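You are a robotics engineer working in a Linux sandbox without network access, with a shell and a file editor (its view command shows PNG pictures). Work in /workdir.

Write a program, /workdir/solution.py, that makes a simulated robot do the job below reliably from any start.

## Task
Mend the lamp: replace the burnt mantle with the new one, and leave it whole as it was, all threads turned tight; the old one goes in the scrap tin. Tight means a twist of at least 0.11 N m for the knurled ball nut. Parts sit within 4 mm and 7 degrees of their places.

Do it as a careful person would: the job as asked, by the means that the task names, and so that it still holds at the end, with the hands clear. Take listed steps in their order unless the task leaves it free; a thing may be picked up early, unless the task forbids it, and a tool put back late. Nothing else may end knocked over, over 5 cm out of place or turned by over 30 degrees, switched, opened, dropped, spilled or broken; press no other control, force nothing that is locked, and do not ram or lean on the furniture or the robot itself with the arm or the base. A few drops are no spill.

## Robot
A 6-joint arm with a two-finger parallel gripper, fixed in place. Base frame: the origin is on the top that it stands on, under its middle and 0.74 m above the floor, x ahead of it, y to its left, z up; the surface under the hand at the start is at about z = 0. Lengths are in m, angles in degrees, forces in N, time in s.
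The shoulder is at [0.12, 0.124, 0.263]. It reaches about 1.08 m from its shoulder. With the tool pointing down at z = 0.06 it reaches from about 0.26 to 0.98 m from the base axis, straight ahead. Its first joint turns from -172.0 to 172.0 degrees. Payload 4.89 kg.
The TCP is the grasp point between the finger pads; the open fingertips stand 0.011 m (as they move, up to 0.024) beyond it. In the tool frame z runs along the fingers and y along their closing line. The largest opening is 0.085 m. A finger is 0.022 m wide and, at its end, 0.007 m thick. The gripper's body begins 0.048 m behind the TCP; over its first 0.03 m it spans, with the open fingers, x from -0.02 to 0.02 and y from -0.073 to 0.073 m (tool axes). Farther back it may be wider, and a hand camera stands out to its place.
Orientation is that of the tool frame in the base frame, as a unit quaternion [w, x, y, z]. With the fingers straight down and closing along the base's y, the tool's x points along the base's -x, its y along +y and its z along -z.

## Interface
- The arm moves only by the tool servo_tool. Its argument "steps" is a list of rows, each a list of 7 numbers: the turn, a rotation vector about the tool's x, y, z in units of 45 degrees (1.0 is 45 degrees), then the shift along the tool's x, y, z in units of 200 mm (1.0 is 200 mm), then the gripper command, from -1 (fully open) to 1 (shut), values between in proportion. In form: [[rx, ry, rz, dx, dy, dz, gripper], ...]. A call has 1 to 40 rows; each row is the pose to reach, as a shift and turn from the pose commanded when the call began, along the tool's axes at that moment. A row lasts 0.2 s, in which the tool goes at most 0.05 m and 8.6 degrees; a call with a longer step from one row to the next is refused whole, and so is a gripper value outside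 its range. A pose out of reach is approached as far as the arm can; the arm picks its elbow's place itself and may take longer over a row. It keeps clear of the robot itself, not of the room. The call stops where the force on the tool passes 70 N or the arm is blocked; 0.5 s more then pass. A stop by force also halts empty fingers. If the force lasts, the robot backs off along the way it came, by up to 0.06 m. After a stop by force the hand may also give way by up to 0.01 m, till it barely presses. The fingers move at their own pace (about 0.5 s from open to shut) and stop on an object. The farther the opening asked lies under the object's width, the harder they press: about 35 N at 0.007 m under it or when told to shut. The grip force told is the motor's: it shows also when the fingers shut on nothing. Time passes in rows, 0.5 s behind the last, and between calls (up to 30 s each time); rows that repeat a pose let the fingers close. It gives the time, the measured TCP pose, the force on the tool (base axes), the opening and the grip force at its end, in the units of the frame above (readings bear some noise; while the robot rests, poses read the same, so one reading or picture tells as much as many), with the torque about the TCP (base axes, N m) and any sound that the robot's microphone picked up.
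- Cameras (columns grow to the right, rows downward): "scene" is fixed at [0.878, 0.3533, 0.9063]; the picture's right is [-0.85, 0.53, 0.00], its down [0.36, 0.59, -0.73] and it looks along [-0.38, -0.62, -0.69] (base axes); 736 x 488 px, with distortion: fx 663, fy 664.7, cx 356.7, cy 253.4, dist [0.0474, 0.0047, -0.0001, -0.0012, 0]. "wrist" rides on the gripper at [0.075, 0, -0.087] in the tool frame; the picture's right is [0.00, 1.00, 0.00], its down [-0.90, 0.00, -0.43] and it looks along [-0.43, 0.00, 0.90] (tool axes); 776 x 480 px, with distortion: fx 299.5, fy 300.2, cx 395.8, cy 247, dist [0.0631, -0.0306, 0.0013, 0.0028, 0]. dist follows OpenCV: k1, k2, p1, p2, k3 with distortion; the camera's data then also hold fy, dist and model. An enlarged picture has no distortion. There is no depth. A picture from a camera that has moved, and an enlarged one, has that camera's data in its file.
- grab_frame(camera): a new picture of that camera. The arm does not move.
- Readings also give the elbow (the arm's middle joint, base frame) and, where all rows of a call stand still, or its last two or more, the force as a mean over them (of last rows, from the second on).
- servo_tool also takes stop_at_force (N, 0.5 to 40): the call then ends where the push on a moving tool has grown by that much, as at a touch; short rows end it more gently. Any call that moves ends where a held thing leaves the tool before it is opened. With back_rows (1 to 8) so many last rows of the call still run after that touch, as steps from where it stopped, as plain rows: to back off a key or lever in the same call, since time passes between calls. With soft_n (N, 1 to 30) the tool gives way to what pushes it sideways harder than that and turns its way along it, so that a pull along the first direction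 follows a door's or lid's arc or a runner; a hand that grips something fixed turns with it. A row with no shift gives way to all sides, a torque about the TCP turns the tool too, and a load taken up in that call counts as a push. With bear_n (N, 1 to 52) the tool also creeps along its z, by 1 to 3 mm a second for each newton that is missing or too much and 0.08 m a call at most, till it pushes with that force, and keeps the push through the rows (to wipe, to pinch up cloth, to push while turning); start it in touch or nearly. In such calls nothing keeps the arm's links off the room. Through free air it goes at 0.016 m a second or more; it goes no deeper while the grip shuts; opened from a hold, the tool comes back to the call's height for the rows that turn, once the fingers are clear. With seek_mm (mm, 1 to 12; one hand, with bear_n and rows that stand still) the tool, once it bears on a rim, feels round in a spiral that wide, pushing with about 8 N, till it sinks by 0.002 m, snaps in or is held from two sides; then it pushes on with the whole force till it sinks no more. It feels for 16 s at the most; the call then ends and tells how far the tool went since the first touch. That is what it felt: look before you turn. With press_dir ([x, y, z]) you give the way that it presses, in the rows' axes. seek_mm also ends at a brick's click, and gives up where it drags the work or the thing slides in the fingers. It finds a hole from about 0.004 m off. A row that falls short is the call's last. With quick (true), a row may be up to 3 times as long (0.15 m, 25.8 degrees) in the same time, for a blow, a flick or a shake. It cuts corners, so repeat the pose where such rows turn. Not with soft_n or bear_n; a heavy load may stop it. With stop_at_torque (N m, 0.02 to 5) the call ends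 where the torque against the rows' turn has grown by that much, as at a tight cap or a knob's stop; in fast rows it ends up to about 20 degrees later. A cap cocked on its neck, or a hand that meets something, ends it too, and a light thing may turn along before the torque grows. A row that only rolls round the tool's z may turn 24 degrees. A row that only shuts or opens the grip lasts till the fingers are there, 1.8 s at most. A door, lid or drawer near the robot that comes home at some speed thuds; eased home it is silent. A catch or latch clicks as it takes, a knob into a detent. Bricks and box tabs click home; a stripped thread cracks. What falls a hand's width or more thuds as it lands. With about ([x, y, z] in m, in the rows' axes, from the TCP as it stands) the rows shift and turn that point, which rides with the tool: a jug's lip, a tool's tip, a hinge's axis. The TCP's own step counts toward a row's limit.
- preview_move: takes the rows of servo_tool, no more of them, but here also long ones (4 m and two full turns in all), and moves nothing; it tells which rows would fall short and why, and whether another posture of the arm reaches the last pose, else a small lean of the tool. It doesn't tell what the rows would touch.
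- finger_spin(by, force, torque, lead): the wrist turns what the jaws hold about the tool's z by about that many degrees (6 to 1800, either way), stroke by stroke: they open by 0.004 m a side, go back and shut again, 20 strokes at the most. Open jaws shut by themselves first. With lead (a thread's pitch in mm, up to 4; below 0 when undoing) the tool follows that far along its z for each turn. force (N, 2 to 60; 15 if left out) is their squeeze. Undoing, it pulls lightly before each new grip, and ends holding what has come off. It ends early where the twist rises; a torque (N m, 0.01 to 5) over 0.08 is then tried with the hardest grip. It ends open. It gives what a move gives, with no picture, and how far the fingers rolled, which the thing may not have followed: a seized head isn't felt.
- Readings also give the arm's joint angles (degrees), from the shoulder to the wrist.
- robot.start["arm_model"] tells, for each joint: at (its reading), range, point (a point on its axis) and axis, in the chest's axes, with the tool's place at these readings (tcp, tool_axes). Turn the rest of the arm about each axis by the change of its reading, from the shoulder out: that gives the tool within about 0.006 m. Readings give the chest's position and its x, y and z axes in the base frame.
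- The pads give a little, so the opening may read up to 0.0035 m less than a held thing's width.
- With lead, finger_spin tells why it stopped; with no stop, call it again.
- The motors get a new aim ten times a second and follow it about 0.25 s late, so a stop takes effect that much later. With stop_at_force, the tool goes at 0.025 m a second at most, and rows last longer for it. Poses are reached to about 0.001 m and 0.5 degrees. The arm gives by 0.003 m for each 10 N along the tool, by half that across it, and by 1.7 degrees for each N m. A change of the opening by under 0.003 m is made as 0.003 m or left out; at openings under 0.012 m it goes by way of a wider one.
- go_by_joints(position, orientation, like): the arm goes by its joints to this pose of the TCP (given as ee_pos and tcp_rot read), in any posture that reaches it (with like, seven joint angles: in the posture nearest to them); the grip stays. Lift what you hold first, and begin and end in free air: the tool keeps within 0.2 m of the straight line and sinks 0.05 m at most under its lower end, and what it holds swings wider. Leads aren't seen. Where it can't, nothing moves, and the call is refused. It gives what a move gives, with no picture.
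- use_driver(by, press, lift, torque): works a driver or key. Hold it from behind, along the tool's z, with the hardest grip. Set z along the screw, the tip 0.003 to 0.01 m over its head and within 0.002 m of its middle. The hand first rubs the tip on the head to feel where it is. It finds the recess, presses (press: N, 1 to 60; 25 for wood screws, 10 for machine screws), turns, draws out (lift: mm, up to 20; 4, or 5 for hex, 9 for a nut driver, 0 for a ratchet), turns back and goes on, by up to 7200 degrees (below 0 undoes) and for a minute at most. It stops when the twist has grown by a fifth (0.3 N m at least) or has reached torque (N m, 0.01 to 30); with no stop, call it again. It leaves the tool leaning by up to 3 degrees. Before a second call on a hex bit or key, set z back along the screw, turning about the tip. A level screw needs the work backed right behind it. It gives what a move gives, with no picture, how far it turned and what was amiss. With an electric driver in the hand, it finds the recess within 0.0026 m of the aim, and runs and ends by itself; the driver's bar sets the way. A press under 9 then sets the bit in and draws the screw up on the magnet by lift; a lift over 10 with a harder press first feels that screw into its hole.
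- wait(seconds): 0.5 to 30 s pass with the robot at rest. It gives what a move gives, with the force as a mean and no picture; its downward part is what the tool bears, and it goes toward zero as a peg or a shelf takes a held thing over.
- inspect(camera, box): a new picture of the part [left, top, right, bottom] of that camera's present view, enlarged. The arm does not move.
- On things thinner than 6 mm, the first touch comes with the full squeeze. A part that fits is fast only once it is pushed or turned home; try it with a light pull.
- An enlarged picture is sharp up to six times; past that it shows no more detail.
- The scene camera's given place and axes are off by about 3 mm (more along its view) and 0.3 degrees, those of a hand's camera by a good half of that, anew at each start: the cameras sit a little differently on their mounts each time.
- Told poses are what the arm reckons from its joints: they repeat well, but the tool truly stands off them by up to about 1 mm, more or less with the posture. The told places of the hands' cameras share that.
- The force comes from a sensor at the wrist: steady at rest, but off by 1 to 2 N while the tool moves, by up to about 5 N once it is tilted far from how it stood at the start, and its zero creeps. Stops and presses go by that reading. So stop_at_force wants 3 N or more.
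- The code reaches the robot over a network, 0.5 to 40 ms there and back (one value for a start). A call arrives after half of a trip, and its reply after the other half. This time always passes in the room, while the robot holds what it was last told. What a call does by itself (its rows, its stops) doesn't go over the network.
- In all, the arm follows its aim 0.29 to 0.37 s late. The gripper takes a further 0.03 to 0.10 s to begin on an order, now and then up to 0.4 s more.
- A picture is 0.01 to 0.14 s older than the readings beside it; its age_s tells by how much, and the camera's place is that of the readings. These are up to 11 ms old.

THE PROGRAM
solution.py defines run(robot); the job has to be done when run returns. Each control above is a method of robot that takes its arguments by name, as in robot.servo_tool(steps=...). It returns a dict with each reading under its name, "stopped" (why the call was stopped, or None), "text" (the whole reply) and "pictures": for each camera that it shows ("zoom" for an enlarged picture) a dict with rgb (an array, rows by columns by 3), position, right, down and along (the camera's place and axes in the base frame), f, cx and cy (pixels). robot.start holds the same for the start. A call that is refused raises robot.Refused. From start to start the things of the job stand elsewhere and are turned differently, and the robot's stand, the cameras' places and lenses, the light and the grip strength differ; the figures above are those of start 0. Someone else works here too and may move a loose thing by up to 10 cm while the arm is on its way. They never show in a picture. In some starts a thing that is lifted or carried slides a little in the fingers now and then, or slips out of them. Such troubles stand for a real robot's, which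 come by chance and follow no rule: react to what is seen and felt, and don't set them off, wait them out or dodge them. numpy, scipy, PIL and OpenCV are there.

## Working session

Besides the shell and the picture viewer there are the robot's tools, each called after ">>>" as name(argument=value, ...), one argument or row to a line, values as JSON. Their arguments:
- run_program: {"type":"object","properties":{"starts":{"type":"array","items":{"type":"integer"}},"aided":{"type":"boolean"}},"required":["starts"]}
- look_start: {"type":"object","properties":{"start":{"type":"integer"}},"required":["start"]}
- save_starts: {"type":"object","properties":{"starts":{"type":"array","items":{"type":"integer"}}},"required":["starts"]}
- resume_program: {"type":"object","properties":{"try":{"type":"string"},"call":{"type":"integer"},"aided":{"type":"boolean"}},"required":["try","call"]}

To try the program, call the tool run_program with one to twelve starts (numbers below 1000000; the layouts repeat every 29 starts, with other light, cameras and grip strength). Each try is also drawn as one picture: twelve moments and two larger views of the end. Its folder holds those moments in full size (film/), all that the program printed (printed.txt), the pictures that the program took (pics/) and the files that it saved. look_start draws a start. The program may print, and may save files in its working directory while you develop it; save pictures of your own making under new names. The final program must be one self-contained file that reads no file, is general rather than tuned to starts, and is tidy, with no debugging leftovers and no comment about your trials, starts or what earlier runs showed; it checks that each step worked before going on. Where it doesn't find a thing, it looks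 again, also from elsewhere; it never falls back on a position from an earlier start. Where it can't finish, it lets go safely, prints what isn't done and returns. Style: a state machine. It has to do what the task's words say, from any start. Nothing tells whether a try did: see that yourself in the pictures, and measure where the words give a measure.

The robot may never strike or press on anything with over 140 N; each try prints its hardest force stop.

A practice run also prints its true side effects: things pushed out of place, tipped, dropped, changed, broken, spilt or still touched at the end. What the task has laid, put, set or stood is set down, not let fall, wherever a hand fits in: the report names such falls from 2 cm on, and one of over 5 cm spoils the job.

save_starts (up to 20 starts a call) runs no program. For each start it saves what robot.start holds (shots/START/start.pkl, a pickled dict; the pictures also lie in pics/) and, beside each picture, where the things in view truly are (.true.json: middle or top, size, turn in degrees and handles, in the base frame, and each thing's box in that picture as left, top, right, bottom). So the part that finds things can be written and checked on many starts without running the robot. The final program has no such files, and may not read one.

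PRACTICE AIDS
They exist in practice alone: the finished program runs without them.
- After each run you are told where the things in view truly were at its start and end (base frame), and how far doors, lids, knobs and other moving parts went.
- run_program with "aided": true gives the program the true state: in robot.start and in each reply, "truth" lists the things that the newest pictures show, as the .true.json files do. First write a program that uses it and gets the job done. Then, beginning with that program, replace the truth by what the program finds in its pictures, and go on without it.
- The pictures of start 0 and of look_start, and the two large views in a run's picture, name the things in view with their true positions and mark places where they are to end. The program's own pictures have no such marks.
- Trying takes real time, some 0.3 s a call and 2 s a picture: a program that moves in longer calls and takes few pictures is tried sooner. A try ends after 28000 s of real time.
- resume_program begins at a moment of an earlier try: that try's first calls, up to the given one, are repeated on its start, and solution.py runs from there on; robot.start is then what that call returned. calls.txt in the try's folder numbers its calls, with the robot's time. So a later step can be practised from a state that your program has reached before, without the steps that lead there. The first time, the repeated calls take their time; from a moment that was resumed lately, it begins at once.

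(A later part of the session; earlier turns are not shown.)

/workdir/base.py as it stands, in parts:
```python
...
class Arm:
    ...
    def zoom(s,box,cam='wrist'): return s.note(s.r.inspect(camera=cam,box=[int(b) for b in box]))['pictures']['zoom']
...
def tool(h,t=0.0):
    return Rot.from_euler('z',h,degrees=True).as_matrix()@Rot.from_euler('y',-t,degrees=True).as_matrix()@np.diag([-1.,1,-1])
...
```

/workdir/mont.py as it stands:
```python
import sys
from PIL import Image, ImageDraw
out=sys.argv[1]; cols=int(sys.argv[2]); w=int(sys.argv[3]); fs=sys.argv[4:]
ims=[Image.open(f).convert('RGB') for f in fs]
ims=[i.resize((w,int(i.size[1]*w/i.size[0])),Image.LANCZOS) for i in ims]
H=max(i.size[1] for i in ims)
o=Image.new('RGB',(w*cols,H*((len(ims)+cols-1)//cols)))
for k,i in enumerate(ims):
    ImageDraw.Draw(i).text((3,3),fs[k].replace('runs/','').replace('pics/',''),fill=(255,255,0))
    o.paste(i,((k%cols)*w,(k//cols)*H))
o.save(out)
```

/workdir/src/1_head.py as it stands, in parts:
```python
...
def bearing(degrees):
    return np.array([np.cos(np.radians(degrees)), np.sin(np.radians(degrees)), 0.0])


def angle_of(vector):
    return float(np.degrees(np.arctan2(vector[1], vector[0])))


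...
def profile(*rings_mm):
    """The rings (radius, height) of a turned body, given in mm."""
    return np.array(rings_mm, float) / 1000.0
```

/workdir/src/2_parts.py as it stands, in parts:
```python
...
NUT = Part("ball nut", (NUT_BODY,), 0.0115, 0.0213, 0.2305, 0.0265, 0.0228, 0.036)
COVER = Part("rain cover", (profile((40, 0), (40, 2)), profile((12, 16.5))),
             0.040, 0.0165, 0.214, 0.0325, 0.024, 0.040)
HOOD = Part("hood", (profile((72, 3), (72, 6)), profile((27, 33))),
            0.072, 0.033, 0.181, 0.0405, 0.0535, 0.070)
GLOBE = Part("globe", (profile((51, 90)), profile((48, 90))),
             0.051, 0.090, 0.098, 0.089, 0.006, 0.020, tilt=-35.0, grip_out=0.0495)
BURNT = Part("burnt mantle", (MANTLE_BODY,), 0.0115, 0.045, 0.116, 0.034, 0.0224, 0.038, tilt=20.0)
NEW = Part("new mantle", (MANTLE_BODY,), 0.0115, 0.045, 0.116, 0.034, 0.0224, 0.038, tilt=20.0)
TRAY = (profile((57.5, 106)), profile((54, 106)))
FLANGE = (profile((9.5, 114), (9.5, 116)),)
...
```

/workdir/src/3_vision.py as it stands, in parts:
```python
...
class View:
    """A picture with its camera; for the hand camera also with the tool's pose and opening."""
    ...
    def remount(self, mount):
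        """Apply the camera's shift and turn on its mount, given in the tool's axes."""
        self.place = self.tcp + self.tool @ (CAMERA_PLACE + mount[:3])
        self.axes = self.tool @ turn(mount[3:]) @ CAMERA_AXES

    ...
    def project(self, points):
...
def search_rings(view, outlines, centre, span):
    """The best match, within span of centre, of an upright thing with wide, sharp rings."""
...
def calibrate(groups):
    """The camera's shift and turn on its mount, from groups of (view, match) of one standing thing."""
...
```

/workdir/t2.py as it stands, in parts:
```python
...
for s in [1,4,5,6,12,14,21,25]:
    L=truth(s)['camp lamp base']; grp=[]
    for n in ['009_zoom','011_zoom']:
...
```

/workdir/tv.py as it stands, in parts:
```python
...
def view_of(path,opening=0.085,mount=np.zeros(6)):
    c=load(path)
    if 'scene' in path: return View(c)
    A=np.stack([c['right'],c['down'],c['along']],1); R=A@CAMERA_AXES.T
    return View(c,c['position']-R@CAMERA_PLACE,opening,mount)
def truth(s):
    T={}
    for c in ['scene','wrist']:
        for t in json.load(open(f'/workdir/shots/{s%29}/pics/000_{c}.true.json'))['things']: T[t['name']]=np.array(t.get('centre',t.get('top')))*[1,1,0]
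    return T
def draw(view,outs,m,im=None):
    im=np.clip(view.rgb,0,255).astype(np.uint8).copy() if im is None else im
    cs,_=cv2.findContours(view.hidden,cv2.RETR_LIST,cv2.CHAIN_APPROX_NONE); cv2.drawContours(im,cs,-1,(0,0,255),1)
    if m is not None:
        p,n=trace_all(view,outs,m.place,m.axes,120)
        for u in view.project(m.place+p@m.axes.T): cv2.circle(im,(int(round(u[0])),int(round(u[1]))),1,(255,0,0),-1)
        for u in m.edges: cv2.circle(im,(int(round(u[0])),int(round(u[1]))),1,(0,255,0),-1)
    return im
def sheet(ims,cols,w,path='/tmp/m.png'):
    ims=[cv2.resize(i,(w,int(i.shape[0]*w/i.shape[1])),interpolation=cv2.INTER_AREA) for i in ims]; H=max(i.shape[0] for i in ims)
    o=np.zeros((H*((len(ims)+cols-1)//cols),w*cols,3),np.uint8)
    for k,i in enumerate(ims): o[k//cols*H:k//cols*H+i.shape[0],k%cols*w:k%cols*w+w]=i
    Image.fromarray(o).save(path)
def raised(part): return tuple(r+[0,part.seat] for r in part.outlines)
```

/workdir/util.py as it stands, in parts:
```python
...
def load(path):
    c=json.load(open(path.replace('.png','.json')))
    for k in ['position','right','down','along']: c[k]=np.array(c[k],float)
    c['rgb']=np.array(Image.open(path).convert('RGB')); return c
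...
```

View /tmp/m.png

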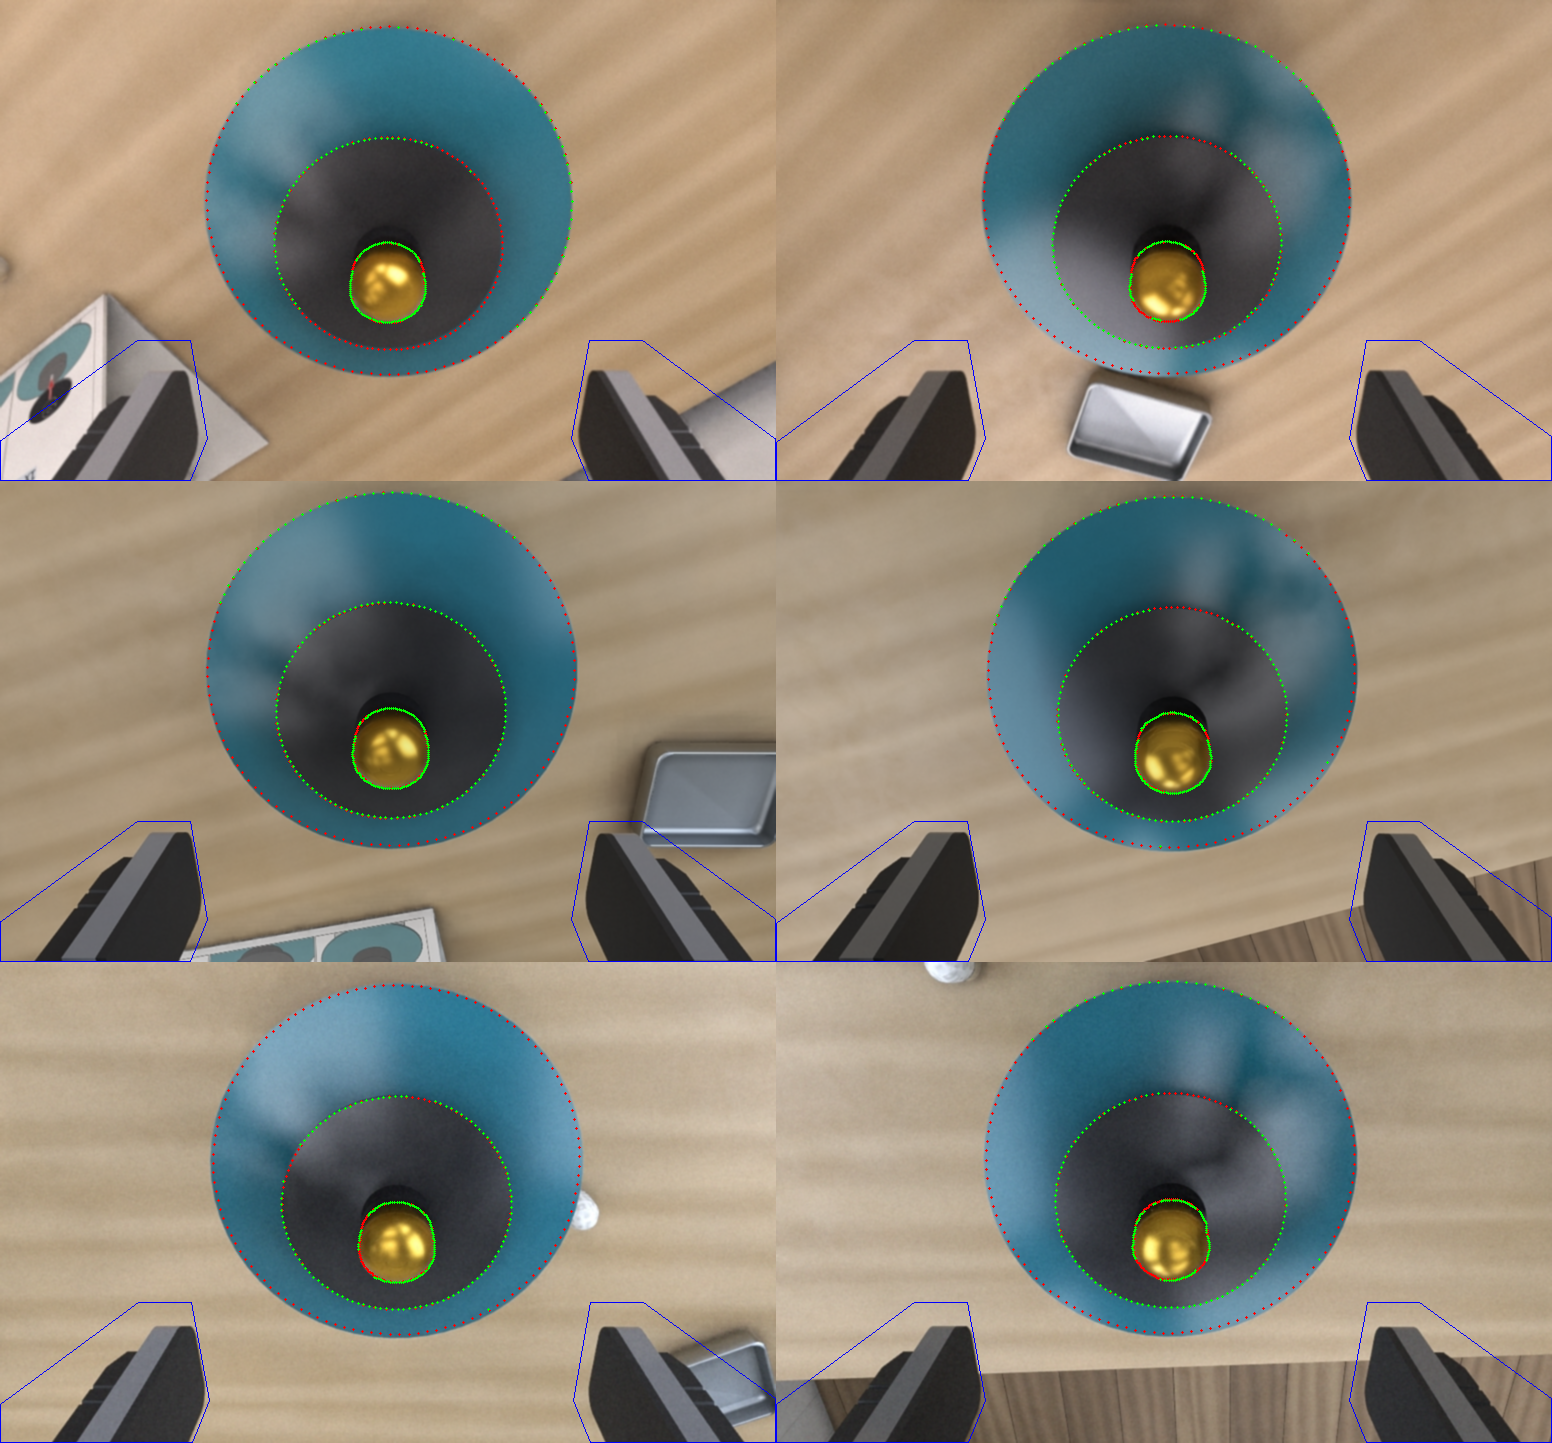

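```bash
cd /workdir && cat >> tv.py <<'E'
def poses(run,tag):
    return [np.array(eval(re.search(r' p (\[.*?\])',l).group(1))) for l in open(f'runs/{run}/printed.txt') if l.startswith(tag)]
def views9(s):
    run=f'009_start{s}'; z=sorted(glob.glob(f'runs/{run}/pics/*zoom.png'))[:2]; w=sorted(glob.glob(f'runs/{run}/pics/*wrist.png'))[1:3]
    return [View(load(f),p,0.085) for f,p in zip(w,poses(run,'survey'))],[View(load(f),p,0.085) for f,p in zip(z,poses(run,'calib'))]
E
cat > t3.py <<'E'
from tv import *
TOP=(profile((72,187),(72,190)),profile((40,214),(40,216)))
data=[]
for s in [1,4,5,6,12,14,21,25]:
    L=truth(s)['camp lamp base']; far,near=views9(s)
    for v in far+near:
        m=search_rings(v,TOP,L,0.02)
        each=[fit(v,(o,),m.place,reach=0.002,shift=(0.01,0.01,0.01)) for o in TOP]
        data.append((s,L,v,each))
S=sorted(set(d[0] for d in data))
def res(x):
    out=[]
    for s,L,v,each in data:
        k=S.index(s); y=x[4+9*k:13+9*k]; v.remount(y[:6]*np.array([0.002]*3+[np.radians(0.25)]*3))
        for j,e in enumerate(each):
            p=e.points.copy(); r=np.linalg.norm(p[:,:2],axis=1); p[:,:2]*=((r+x[2*j]*1e-3)/r)[:,None]; p[:,2]+=x[2*j+1]*1e-3
            out.append(((v.project(L+y[6:]*[.001,.001,.0005]+p)-e.edges)*e.normals).sum(1))
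    return np.concatenate(out+[x[4:]])
r=least_squares(res,np.zeros(4+9*len(S)),loss='soft_l1'); print(r.x[:4],np.std(r.fun))
for k,s in enumerate(S): y=r.x[4+9*k:13+9*k]; print(s,y[:3]*2,y[3:6]*.25,y[6:]*[1,1,.5])
E
python t3.py
```

```text
[-0.29  0.95 -0.19  0.99] 0.2726209097715434
1 [ 2.28  0.42 -1.31] [-0.18 -0.09  0.29] [-1.04  0.91 -0.08]
4 [-1.66 -0.68  1.41] [-0.19  0.03 -0.04] [0.96 0.95 0.07]
5 [-2.08 -0.61  1.28] [ 0.07 -0.06  0.18] [0.58 0.22 0.05]
6 [-1.03  0.97 -2.82] [-0.32  0.07 -0.15] [ 0.19  0.19 -0.11]
12 [-1.97 -0.17 -1.12] [0.2  0.02 0.14] [-0.49  1.44 -0.09]
14 [-0.66  0.8   0.63] [-0.12 -0.09  0.42] [-0.11 -0.98  0.04]
21 [-1.55  0.47  1.71] [-0.26 -0.1   0.01] [0.41 0.64 0.07]
25 [ 0.53 -0.7   0.6 ] [ 0.05 -0.13  0.25] [ 0.34 -0.45  0.05]
```

```bash
cd /workdir && python mont.py /tmp/m.png 3 660 runs/007_start0/pics/{104_zoom,108_zoom,126_zoom,130_zoom}.png runs/008_start0/pics/{061_zoom,069_wrist,080_zoom,088_zoom,100_zoom,107_zoom,114_zoom,119_zoom}.png; grep -n "globe\|new in\|mantle" runs/008_start0/printed.txt | cut -c1-220 | head -30
```

```text
9:globe down wall 195 t 108.3 p [0.5667, -0.2523, 0.1866] F [-2.5, 0.8, 0.1] T [-0.09, -0.28, 0.01] w 0.0175 gf 0.1 []
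10:globe grip wall 196 t 109.6 p [0.5673, -0.252, 0.1873] F [-0.5, 1.2, 1.7] T [-0.1, -0.33, 0.11] w 0.0069 gf 35.0 ['mean force: [-0.95, 1.06, 1.42]']
11:globe high wall 203 t 113.6 p [0.567, -0.2515, 0.3473] F [-2.2, 0.4, -2.2] T [0.03, -0.2, -0.04] w 0.0069 gf 34.6 ['mean force: [-2.52, 0.76, -1.72]']
12:     glass globe ([0.565, -0.299, 0.305], -173.0, 2, [0.257, 0.353])
13:globe above wall 219 t 117.7 p [0.6996, -0.0913, 0.0965] F [-2.7, 1.1, -1.6] T [-0.05, -0.29, 0.03] w 0.0069 gf 34.5 []
14:globe touch wall 224 t 119.6 p [0.6991, -0.0913, 0.0892] F [-2.3, 0.7, 0.4] T [-0.04, -0.23, 0.0] w 0.0069 gf 34.5 ["stopped in row 6: the force on the tool changed by as much as was asked; the commanded pose now lies
16:mantle down wall 247 t 130.5 p [0.5445, -0.3072, 0.1497] F [0.7, -0.4, 0.2] T [0.04, 0.1, 0.06] w 0.0399 gf 0.1 []
17:mantle grip wall 249 t 132.0 p [0.5445, -0.3071, 0.1496] F [0.7, -0.3, 0.3] T [0.03, 0.1, 0.06] w 0.0224 gf 20.7 ['mean force: [0.81, -0.31, 0.27]']
18:mantle pull wall 251 t 133.9 p [0.5446, -0.307, 0.1516] F [0.8, 0.1, -0.1] T [-0.01, 0.09, 0.04] w 0.0224 gf 20.1 ['mean force: [0.87, -0.17, -0.14]']
19:mantle pull wall 256 t 135.7 p [0.5447, -0.307, 0.1534] F [0.9, -0.3, -0.4] T [0.04, 0.08, 0.05] w 0.0224 gf 20.1 ['mean force: [0.98, -0.24, -0.42]']
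20:mantle pull wall 257 t 137.6 p [0.5446, -0.307, 0.1553] F [0.9, -0.3, -0.7] T [0.04, 0.07, 0.06] w 0.0224 gf 19.8 ['mean force: [0.97, -0.14, -0.63]']
21:mantle out wall 260 t 139.9 p [0.5445, -0.3069, 0.1953] F [1.3, 0.1, -0.9] T [-0.02, 0.1, 0.01] w 0.0224 gf 19.9 ['mean force: [1.01, -0.13, -0.9]']
23:     burnt mantle ([0.545, -0.307, 0.184], -167.0, 0, [0.162, 0.207])
31:     new mantle ([0.544, -0.306, 0.178], 84.0, 1, [0.156, 0.201])
33:new in wall 334 t 169.6 p [0.5442, -0.3061, 0.1483] F [0.9, -0.3, 0.7] T [0.0, 0.13, 0.06] w 0.0221 gf 20.7 ['hardest press of base, trunk or arm so far: 81 N', 'stops so far: 2', "stopped in row 15: the force on the 
34:new in more wall 342 t 171.1 p [0.5442, -0.3062, 0.1483] F [0.1, 1.3, 8.0] T [0.08, 0.14, 0.05] w 0.0221 gf 20.2 ['hardest press of base, trunk or arm so far: 81 N', 'stops so far: 2']
36:     new mantle ([0.544, -0.306, 0.139], 84.0, 0, [0.116, 0.161])
38:     burnt mantle ([0.774, -0.296, 0.027], -167.0, 0, [0.004, 0.049])
40:globe down wall 383 t 183.0 p [0.7, -0.0913, 0.0889] F [-2.7, 0.6, 0.3] T [-0.05, -0.32, 0.0] w 0.0185 gf 0.1 ['hardest press of base, trunk or arm so far: 81 N', 'stops so far: 2']
41:globe in wall 397 t 193.0 p [0.5683, -0.2523, 0.194] F [-2.5, 0.5, 0.6] T [-0.06, -0.23, 0.02] w 0.0063 gf 34.2 ['hardest press of base, trunk or arm so far: 81 N', 'stops so far: 2', "stopped in row 11: the force on 
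45:     glass globe ([0.568, -0.301, 0.143], -173.0, 0, [0.098, 0.188])
75:     white mantle ([0.592, -0.296, 0.139], -167.0, 0, [0.116, 0.161])
76:     new mantle ([0.545, -0.306, 0.139], 84.0, 0, [0.116, 0.161])
77:     glass globe ([0.568, -0.301, 0.143], -173.0, 0, [0.098, 0.188])
81:     mantle scrap (None, -180.0, None, None)
83:     burnt mantle ([0.774, -0.296, 0.027], -167.0, 0, [0.004, 0.049])
```

View /tmp/m.png

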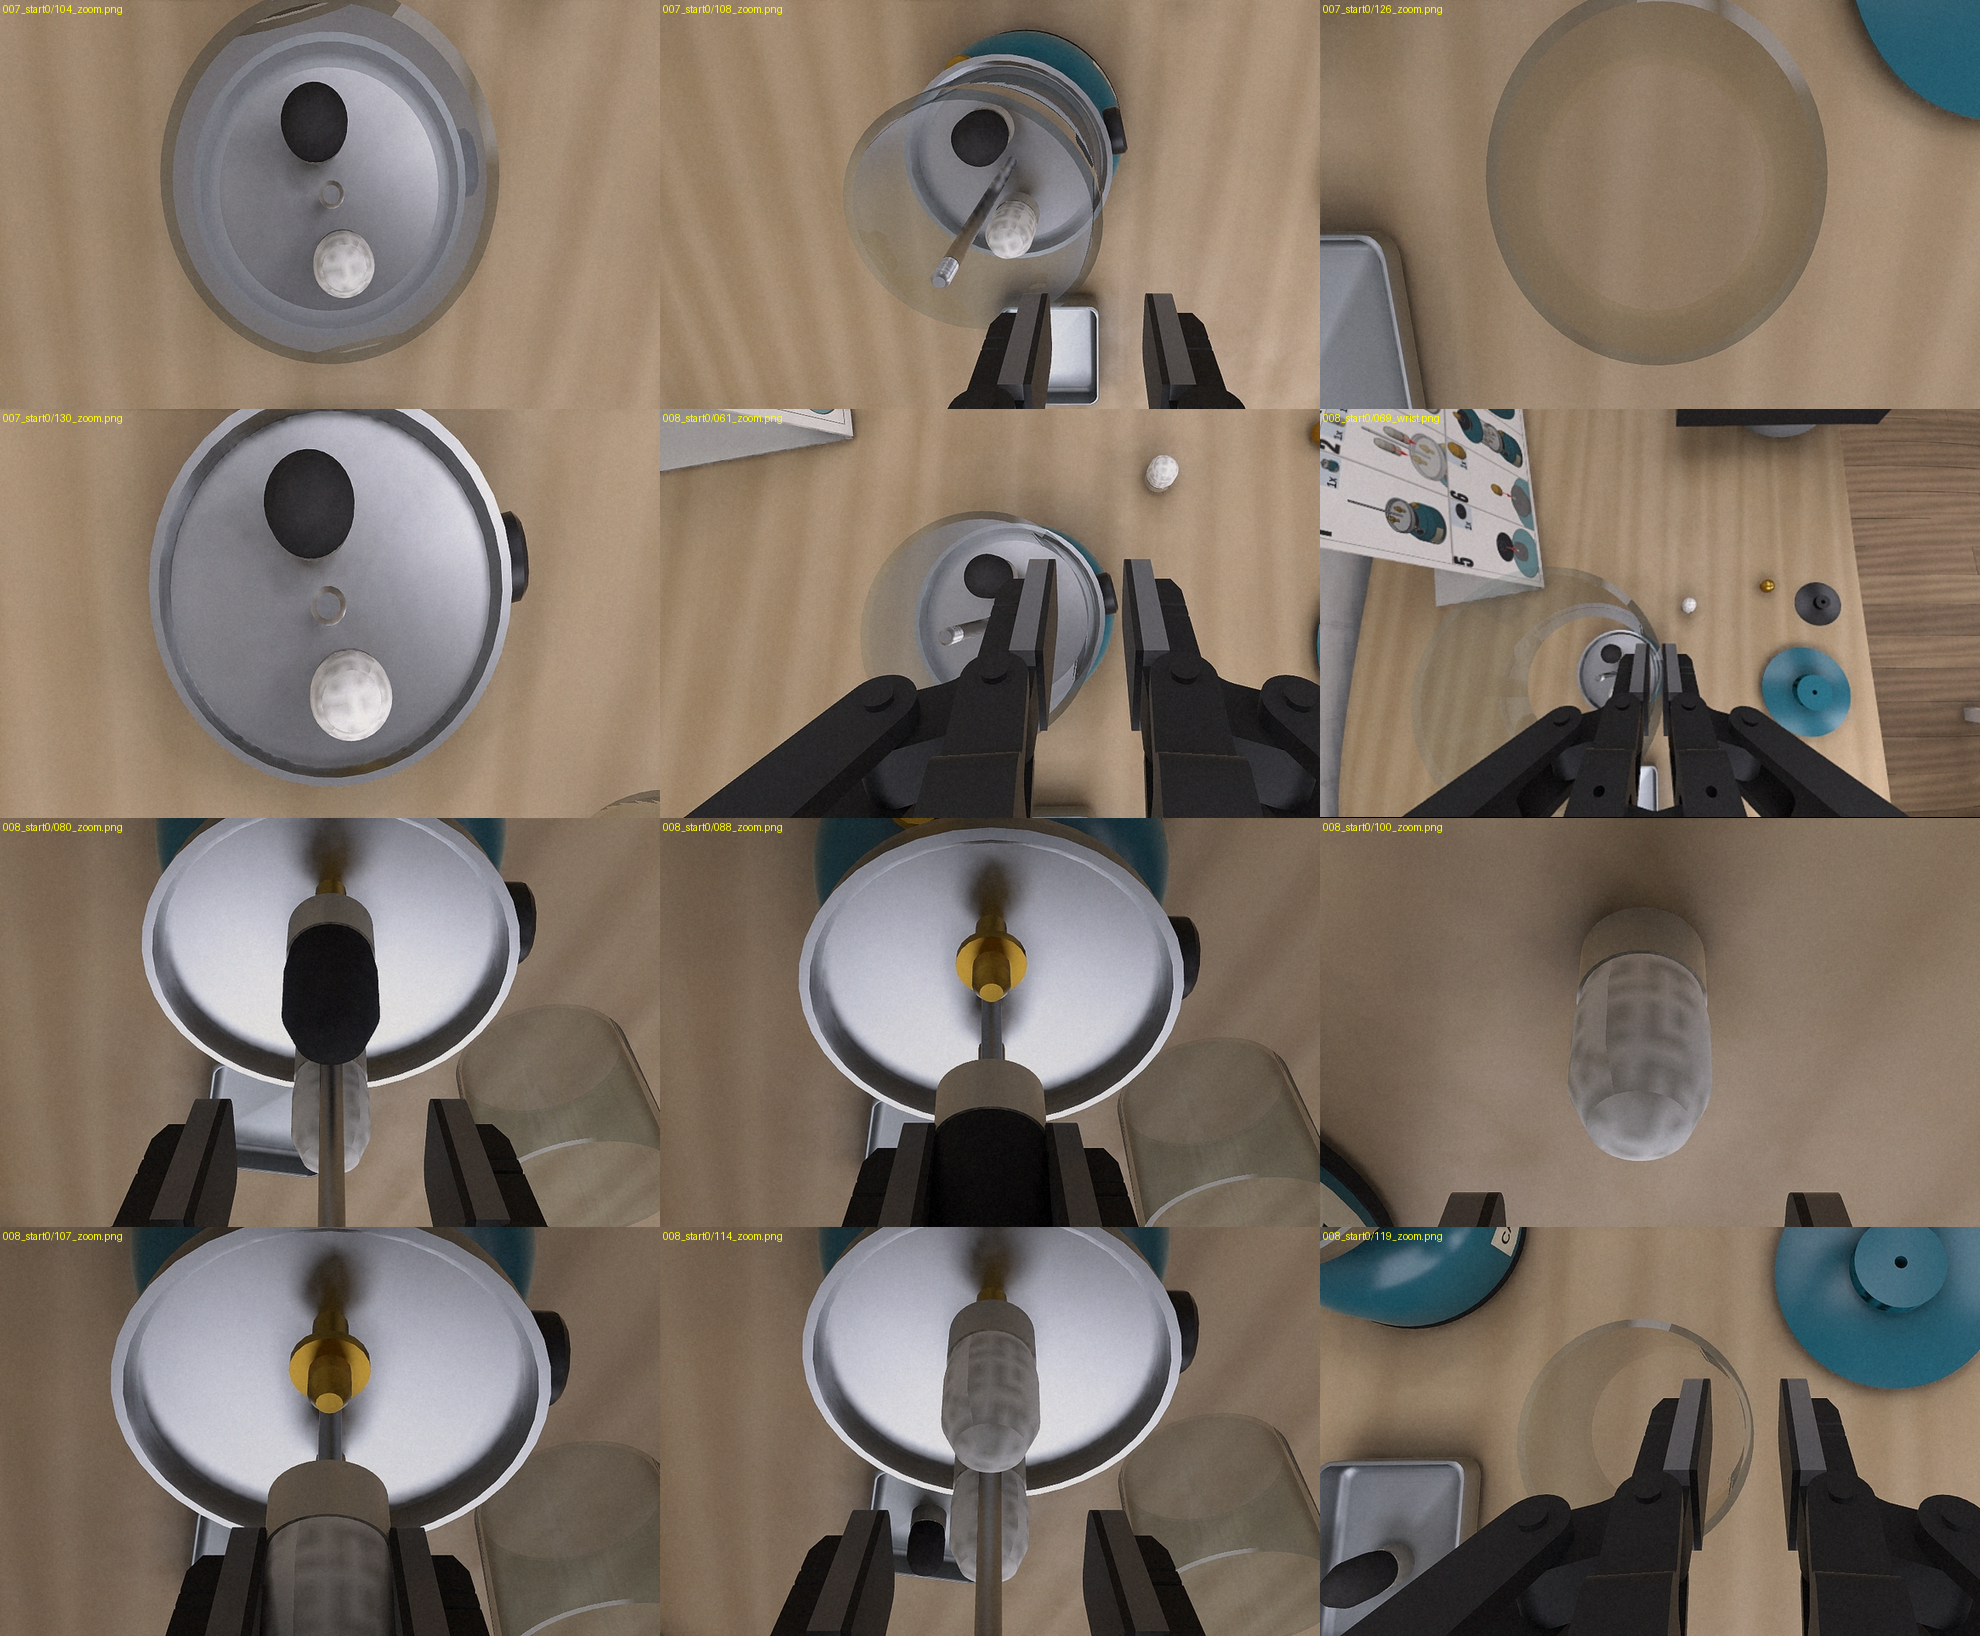

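```bash
cd /workdir && python - <<'E'
import re
s=open('src/2_parts.py').read()
s=s.replace("profile((40, 0), (40, 2))","profile((39.8, 0.8), (39.8, 2.8))").replace("profile((72, 3), (72, 6))","profile((71.7, 7), (71.7, 10))")
open('src/2_parts.py','w').write(s)
E
cat > t4.py <<'E'
from tv import *
L=truth(0)['camp lamp base']; ims=[]
def go(path,op,outs,guess,search=0,**kw):
    v=view_of('runs/'+path+'.png',op); guess=np.array(guess,float)
    m=search_rings(v,outs,guess+[0.01,-0.012,0],search) if search else fit(v,outs,guess,**kw)
    each=[fit(v,(o,),m.place,m.axes,reach=0.001,shift=(0.01,0.01,0.01)) for o in outs]
    print(path,(m.place-guess)*1e3,'sup %.2f'%m.support,'lean',np.degrees(m.axes[:2,2]),[((e.place-m.place)*1e3,round(float(e.support),2)) for e in each])
    ims.append(draw(v,outs,m))
go('007_start0/pics/104_zoom',0.07,raised(GLOBE),L,0.03)
go('007_start0/pics/130_zoom',0.03,TRAY,L,0.03)
go('008_start0/pics/061_zoom',0.018,raised(GLOBE),L,0.03)
go('008_start0/pics/119_zoom',0.018,GLOBE.outlines,[0.697,-0.14,0],0.03)
go('008_start0/pics/069_wrist',0.006,GLOBE.outlines+(profile((51,0)),profile((48,0))),[0.566,-0.300,0.26],reach=0.004,shift=(0.003,)*3,lean=3)
go('008_start0/pics/069_wrist',0.006,TRAY,L,0.03)
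B=L+0.0245*bearing(-167)
go('008_start0/pics/080_zoom',0.04,raised(BURNT),B)
go('008_start0/pics/088_zoom',0.022,FLANGE,B)
go('008_start0/pics/088_zoom',0.022,TRAY,L)
go('008_start0/pics/100_zoom',0.04,NEW.outlines,truth(0)['new mantle'])
go('008_start0/pics/107_zoom',0.022,NEW.outlines,B+UP*0.156,shift=(0.003,)*3,lean=3)
go('008_start0/pics/114_zoom',0.04,raised(NEW),B)
sheet(ims,3,660)
E
python t4.py
```

```text
007_start0/pics/104_zoom [-0.48 -1.05  0.21] sup 0.59 lean [-0. -0.] [(array([ 0.03, -0.01,  3.33]), 1.0), (array([0.02, 0.01, 0.16]), 0.94)]
007_start0/pics/130_zoom [ 0.37 -0.86  0.05] sup 0.44 lean [0. 0.] [(array([-0.97,  0.09,  2.45]), 1.0), (array([-0.08, -0.02,  0.72]), 0.53)]
008_start0/pics/061_zoom [-0.27  1.15 -0.02] sup 0.36 lean [ 0. -0.] [(array([-0.26, -0.12, -0.66]), 0.38), (array([0.  , 0.03, 0.02]), 0.38)]
008_start0/pics/119_zoom [0.02 0.1  0.02] sup 0.48 lean [0. 0.] [(array([0.48, 0.17, 3.5 ]), 1.0), (array([ 0.67, -0.61,  0.41]), 0.97)]
008_start0/pics/069_wrist [ 1.81  0.1  -0.61] sup 0.52 lean [-2.98  0.31] [(array([0.1 , 0.19, 0.24]), 0.72), (array([ 0.27, -0.05,  0.34]), 0.41), (array([-0.02, -0.98, -2.21]), 0.65), (array([-0.74, -0.22, -0.24]), 0.48)]
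008_start0/pics/069_wrist [-0.52 -1.94  0.02] sup 0.89 lean [0. 0.] [(array([0.33, 0.3 , 2.14]), 0.98), (array([0.33, 0.91, 3.33]), 0.93)]
008_start0/pics/080_zoom [ 0.59 -0.9   0.05] sup 0.58 lean [ 0. -0.] [(array([-1.68, -0.25,  2.67]), 0.97)]
008_start0/pics/088_zoom [ 0.31 -0.9   0.03] sup 0.66 lean [0. 0.] [(array([-1.9 , -0.44,  3.14]), 0.84)]
008_start0/pics/088_zoom [-0.11  0.34 -0.05] sup 0.50 lean [-0. -0.] [(array([-0.04, -0.57,  0.61]), 0.6), (array([ 0.05,  0.04, -0.2 ]), 0.64)]
008_start0/pics/100_zoom [ 0.17 -0.46  0.06] sup 0.58 lean [0. 0.] [(array([-1.87, -0.63,  2.77]), 0.92)]
008_start0/pics/107_zoom [ 0.03 -0.7   0.88] sup 0.75 lean [0.48 0.06] [(array([-1.55, -0.4 ,  1.59]), 0.72)]
008_start0/pics/114_zoom [ 0.15 -0.86  0.04] sup 0.61 lean [-0. -0.] [(array([-1.83, -0.36,  2.98]), 0.98)]
```

View /tmp/m.png

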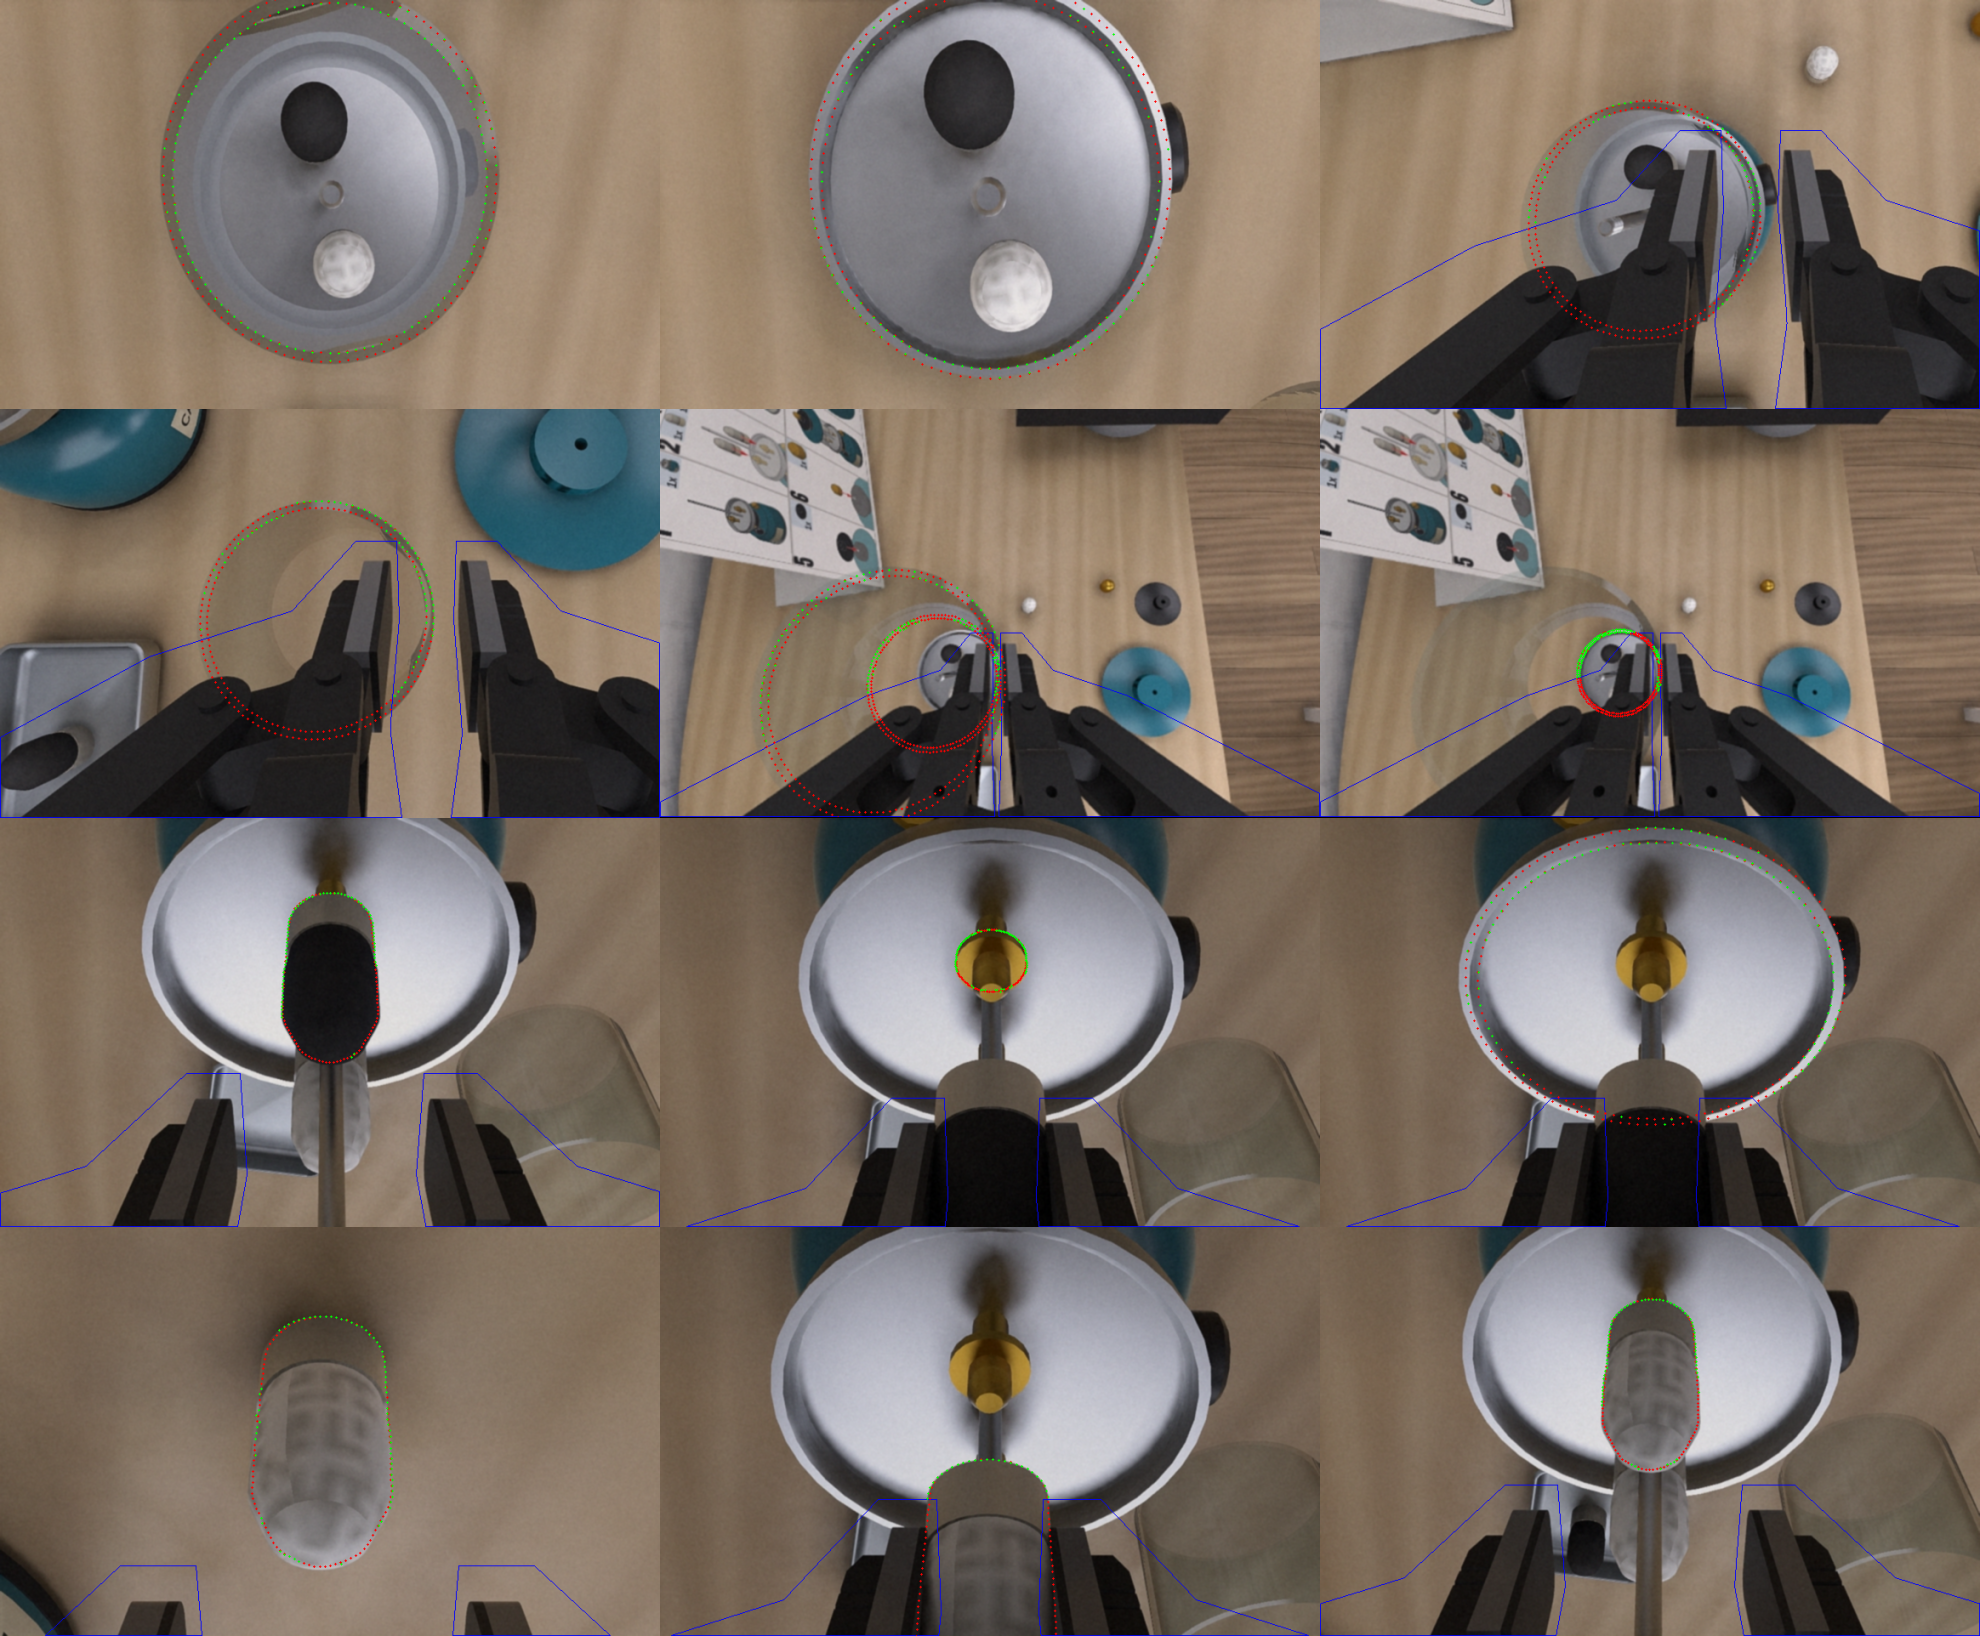

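```bash
cd /workdir && cat >> tv.py <<'E'
def offset0():
    d=pickle.load(open('shots/0/start.pkl','rb')); c=d['pictures']['wrist']
    A=np.stack([c['right'],c['down'],c['along']],1); R=A@CAMERA_AXES.T
    return np.array(c['position'])-R@CAMERA_PLACE-d['ee_pos']
def view0(path,opening,mount=np.zeros(6)):
    c=load('runs/'+path+'.png'); A=np.stack([c['right'],c['down'],c['along']],1); R=A@CAMERA_AXES.T
    return View(c,c['position']-R@CAMERA_PLACE-offset0(),opening,mount)
E
cat > t5.py <<'E'
from tv import *
L=truth(0)['camp lamp base']; print(offset0()*1e3)
HB,CV=raised(HOOD)[0],raised(COVER)[0]
grp=[]
for p,outs in [('007_start0/pics/003_zoom',(HB,CV)),('007_start0/pics/005_wrist',(HB,CV)),('007_start0/pics/012_wrist',(HB,CV)),('007_start0/pics/057_wrist',(HB,CV)),('007_start0/pics/060_wrist',(HB,CV)),('007_start0/pics/081_zoom',(HB,)),('007_start0/pics/083_wrist',(HB,)),('008_start0/pics/185_zoom',(HB,CV))]:
    v=view0(p,0.04); m=fit(v,outs,L,reach=0.004,shift=(0.01,0.01,0.01)); print(p,(m.place-L)*1e3,round(m.support,2),v.tcp*1e3,angle_of(-v.tool[:,0])); 
    if m.support>0.7: grp.append((v,m))
mt=calibrate([grp]); print(mt[:3]*1e3,np.degrees(mt[3:])); np.save('mount0.npy',mt)
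for v,m in grp: print((fit(v,(HB,),L,reach=0.004,shift=(0.01,0.01,0.01)).place-L)*1e3)
E
python t5.py; python mont.py /tmp/m.png 3 660 runs/007_start0/pics/{006,043,053,058,061,067,076,081,084,090,100}_zoom.png runs/008_start0/pics/165_zoom.png
```

```text
[-0.   -0.54 -0.12]
007_start0/pics/003_zoom [-0.76 -0.42  3.01] 1.0 [ 642.48 -300.52  333.  ] 0.10637011073786097
007_start0/pics/005_wrist [-1.31 -0.67  2.35] 0.88 [ 567.73 -301.09  299.92] 0.13986282237289238
007_start0/pics/012_wrist [ 0.9  -0.69  1.99] 0.87 [ 567.82 -300.7   258.  ] 116.14637187162162
007_start0/pics/057_wrist [-0.74 -1.19  2.56] 1.0 [ 643.12 -301.97  333.65] -0.1692309874357541
007_start0/pics/060_wrist [-1.13 -0.81  2.06] 0.88 [ 567.32 -301.52  280.72] -0.175213799368027
007_start0/pics/081_zoom [-0.35 -0.77  2.8 ] 1.0 [ 643.42 -299.7   334.36] -0.13790280188886928
007_start0/pics/083_wrist [-0.94 -0.91  2.24] 1.0 [ 567.84 -299.92  282.11] -0.1155355781413425
008_start0/pics/185_zoom [ 0.29 -0.79  2.41] 0.94 [ 567.8  -300.74  320.24] 36.08630969698149
[-1.31 -0.18  2.5 ] [-0.22  0.14 -0.18]
[-0.1   0.34  0.4 ]
[-0.53  0.2  -0.57]
[-0.12 -0.2  -0.76]
[-0.09 -0.46 -0.07]
[-0.3  -0.02 -0.8 ]
[0.34 0.01 0.28]
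[-0.08 -0.12 -0.52]
[ 0.35  0.41 -0.33]
```

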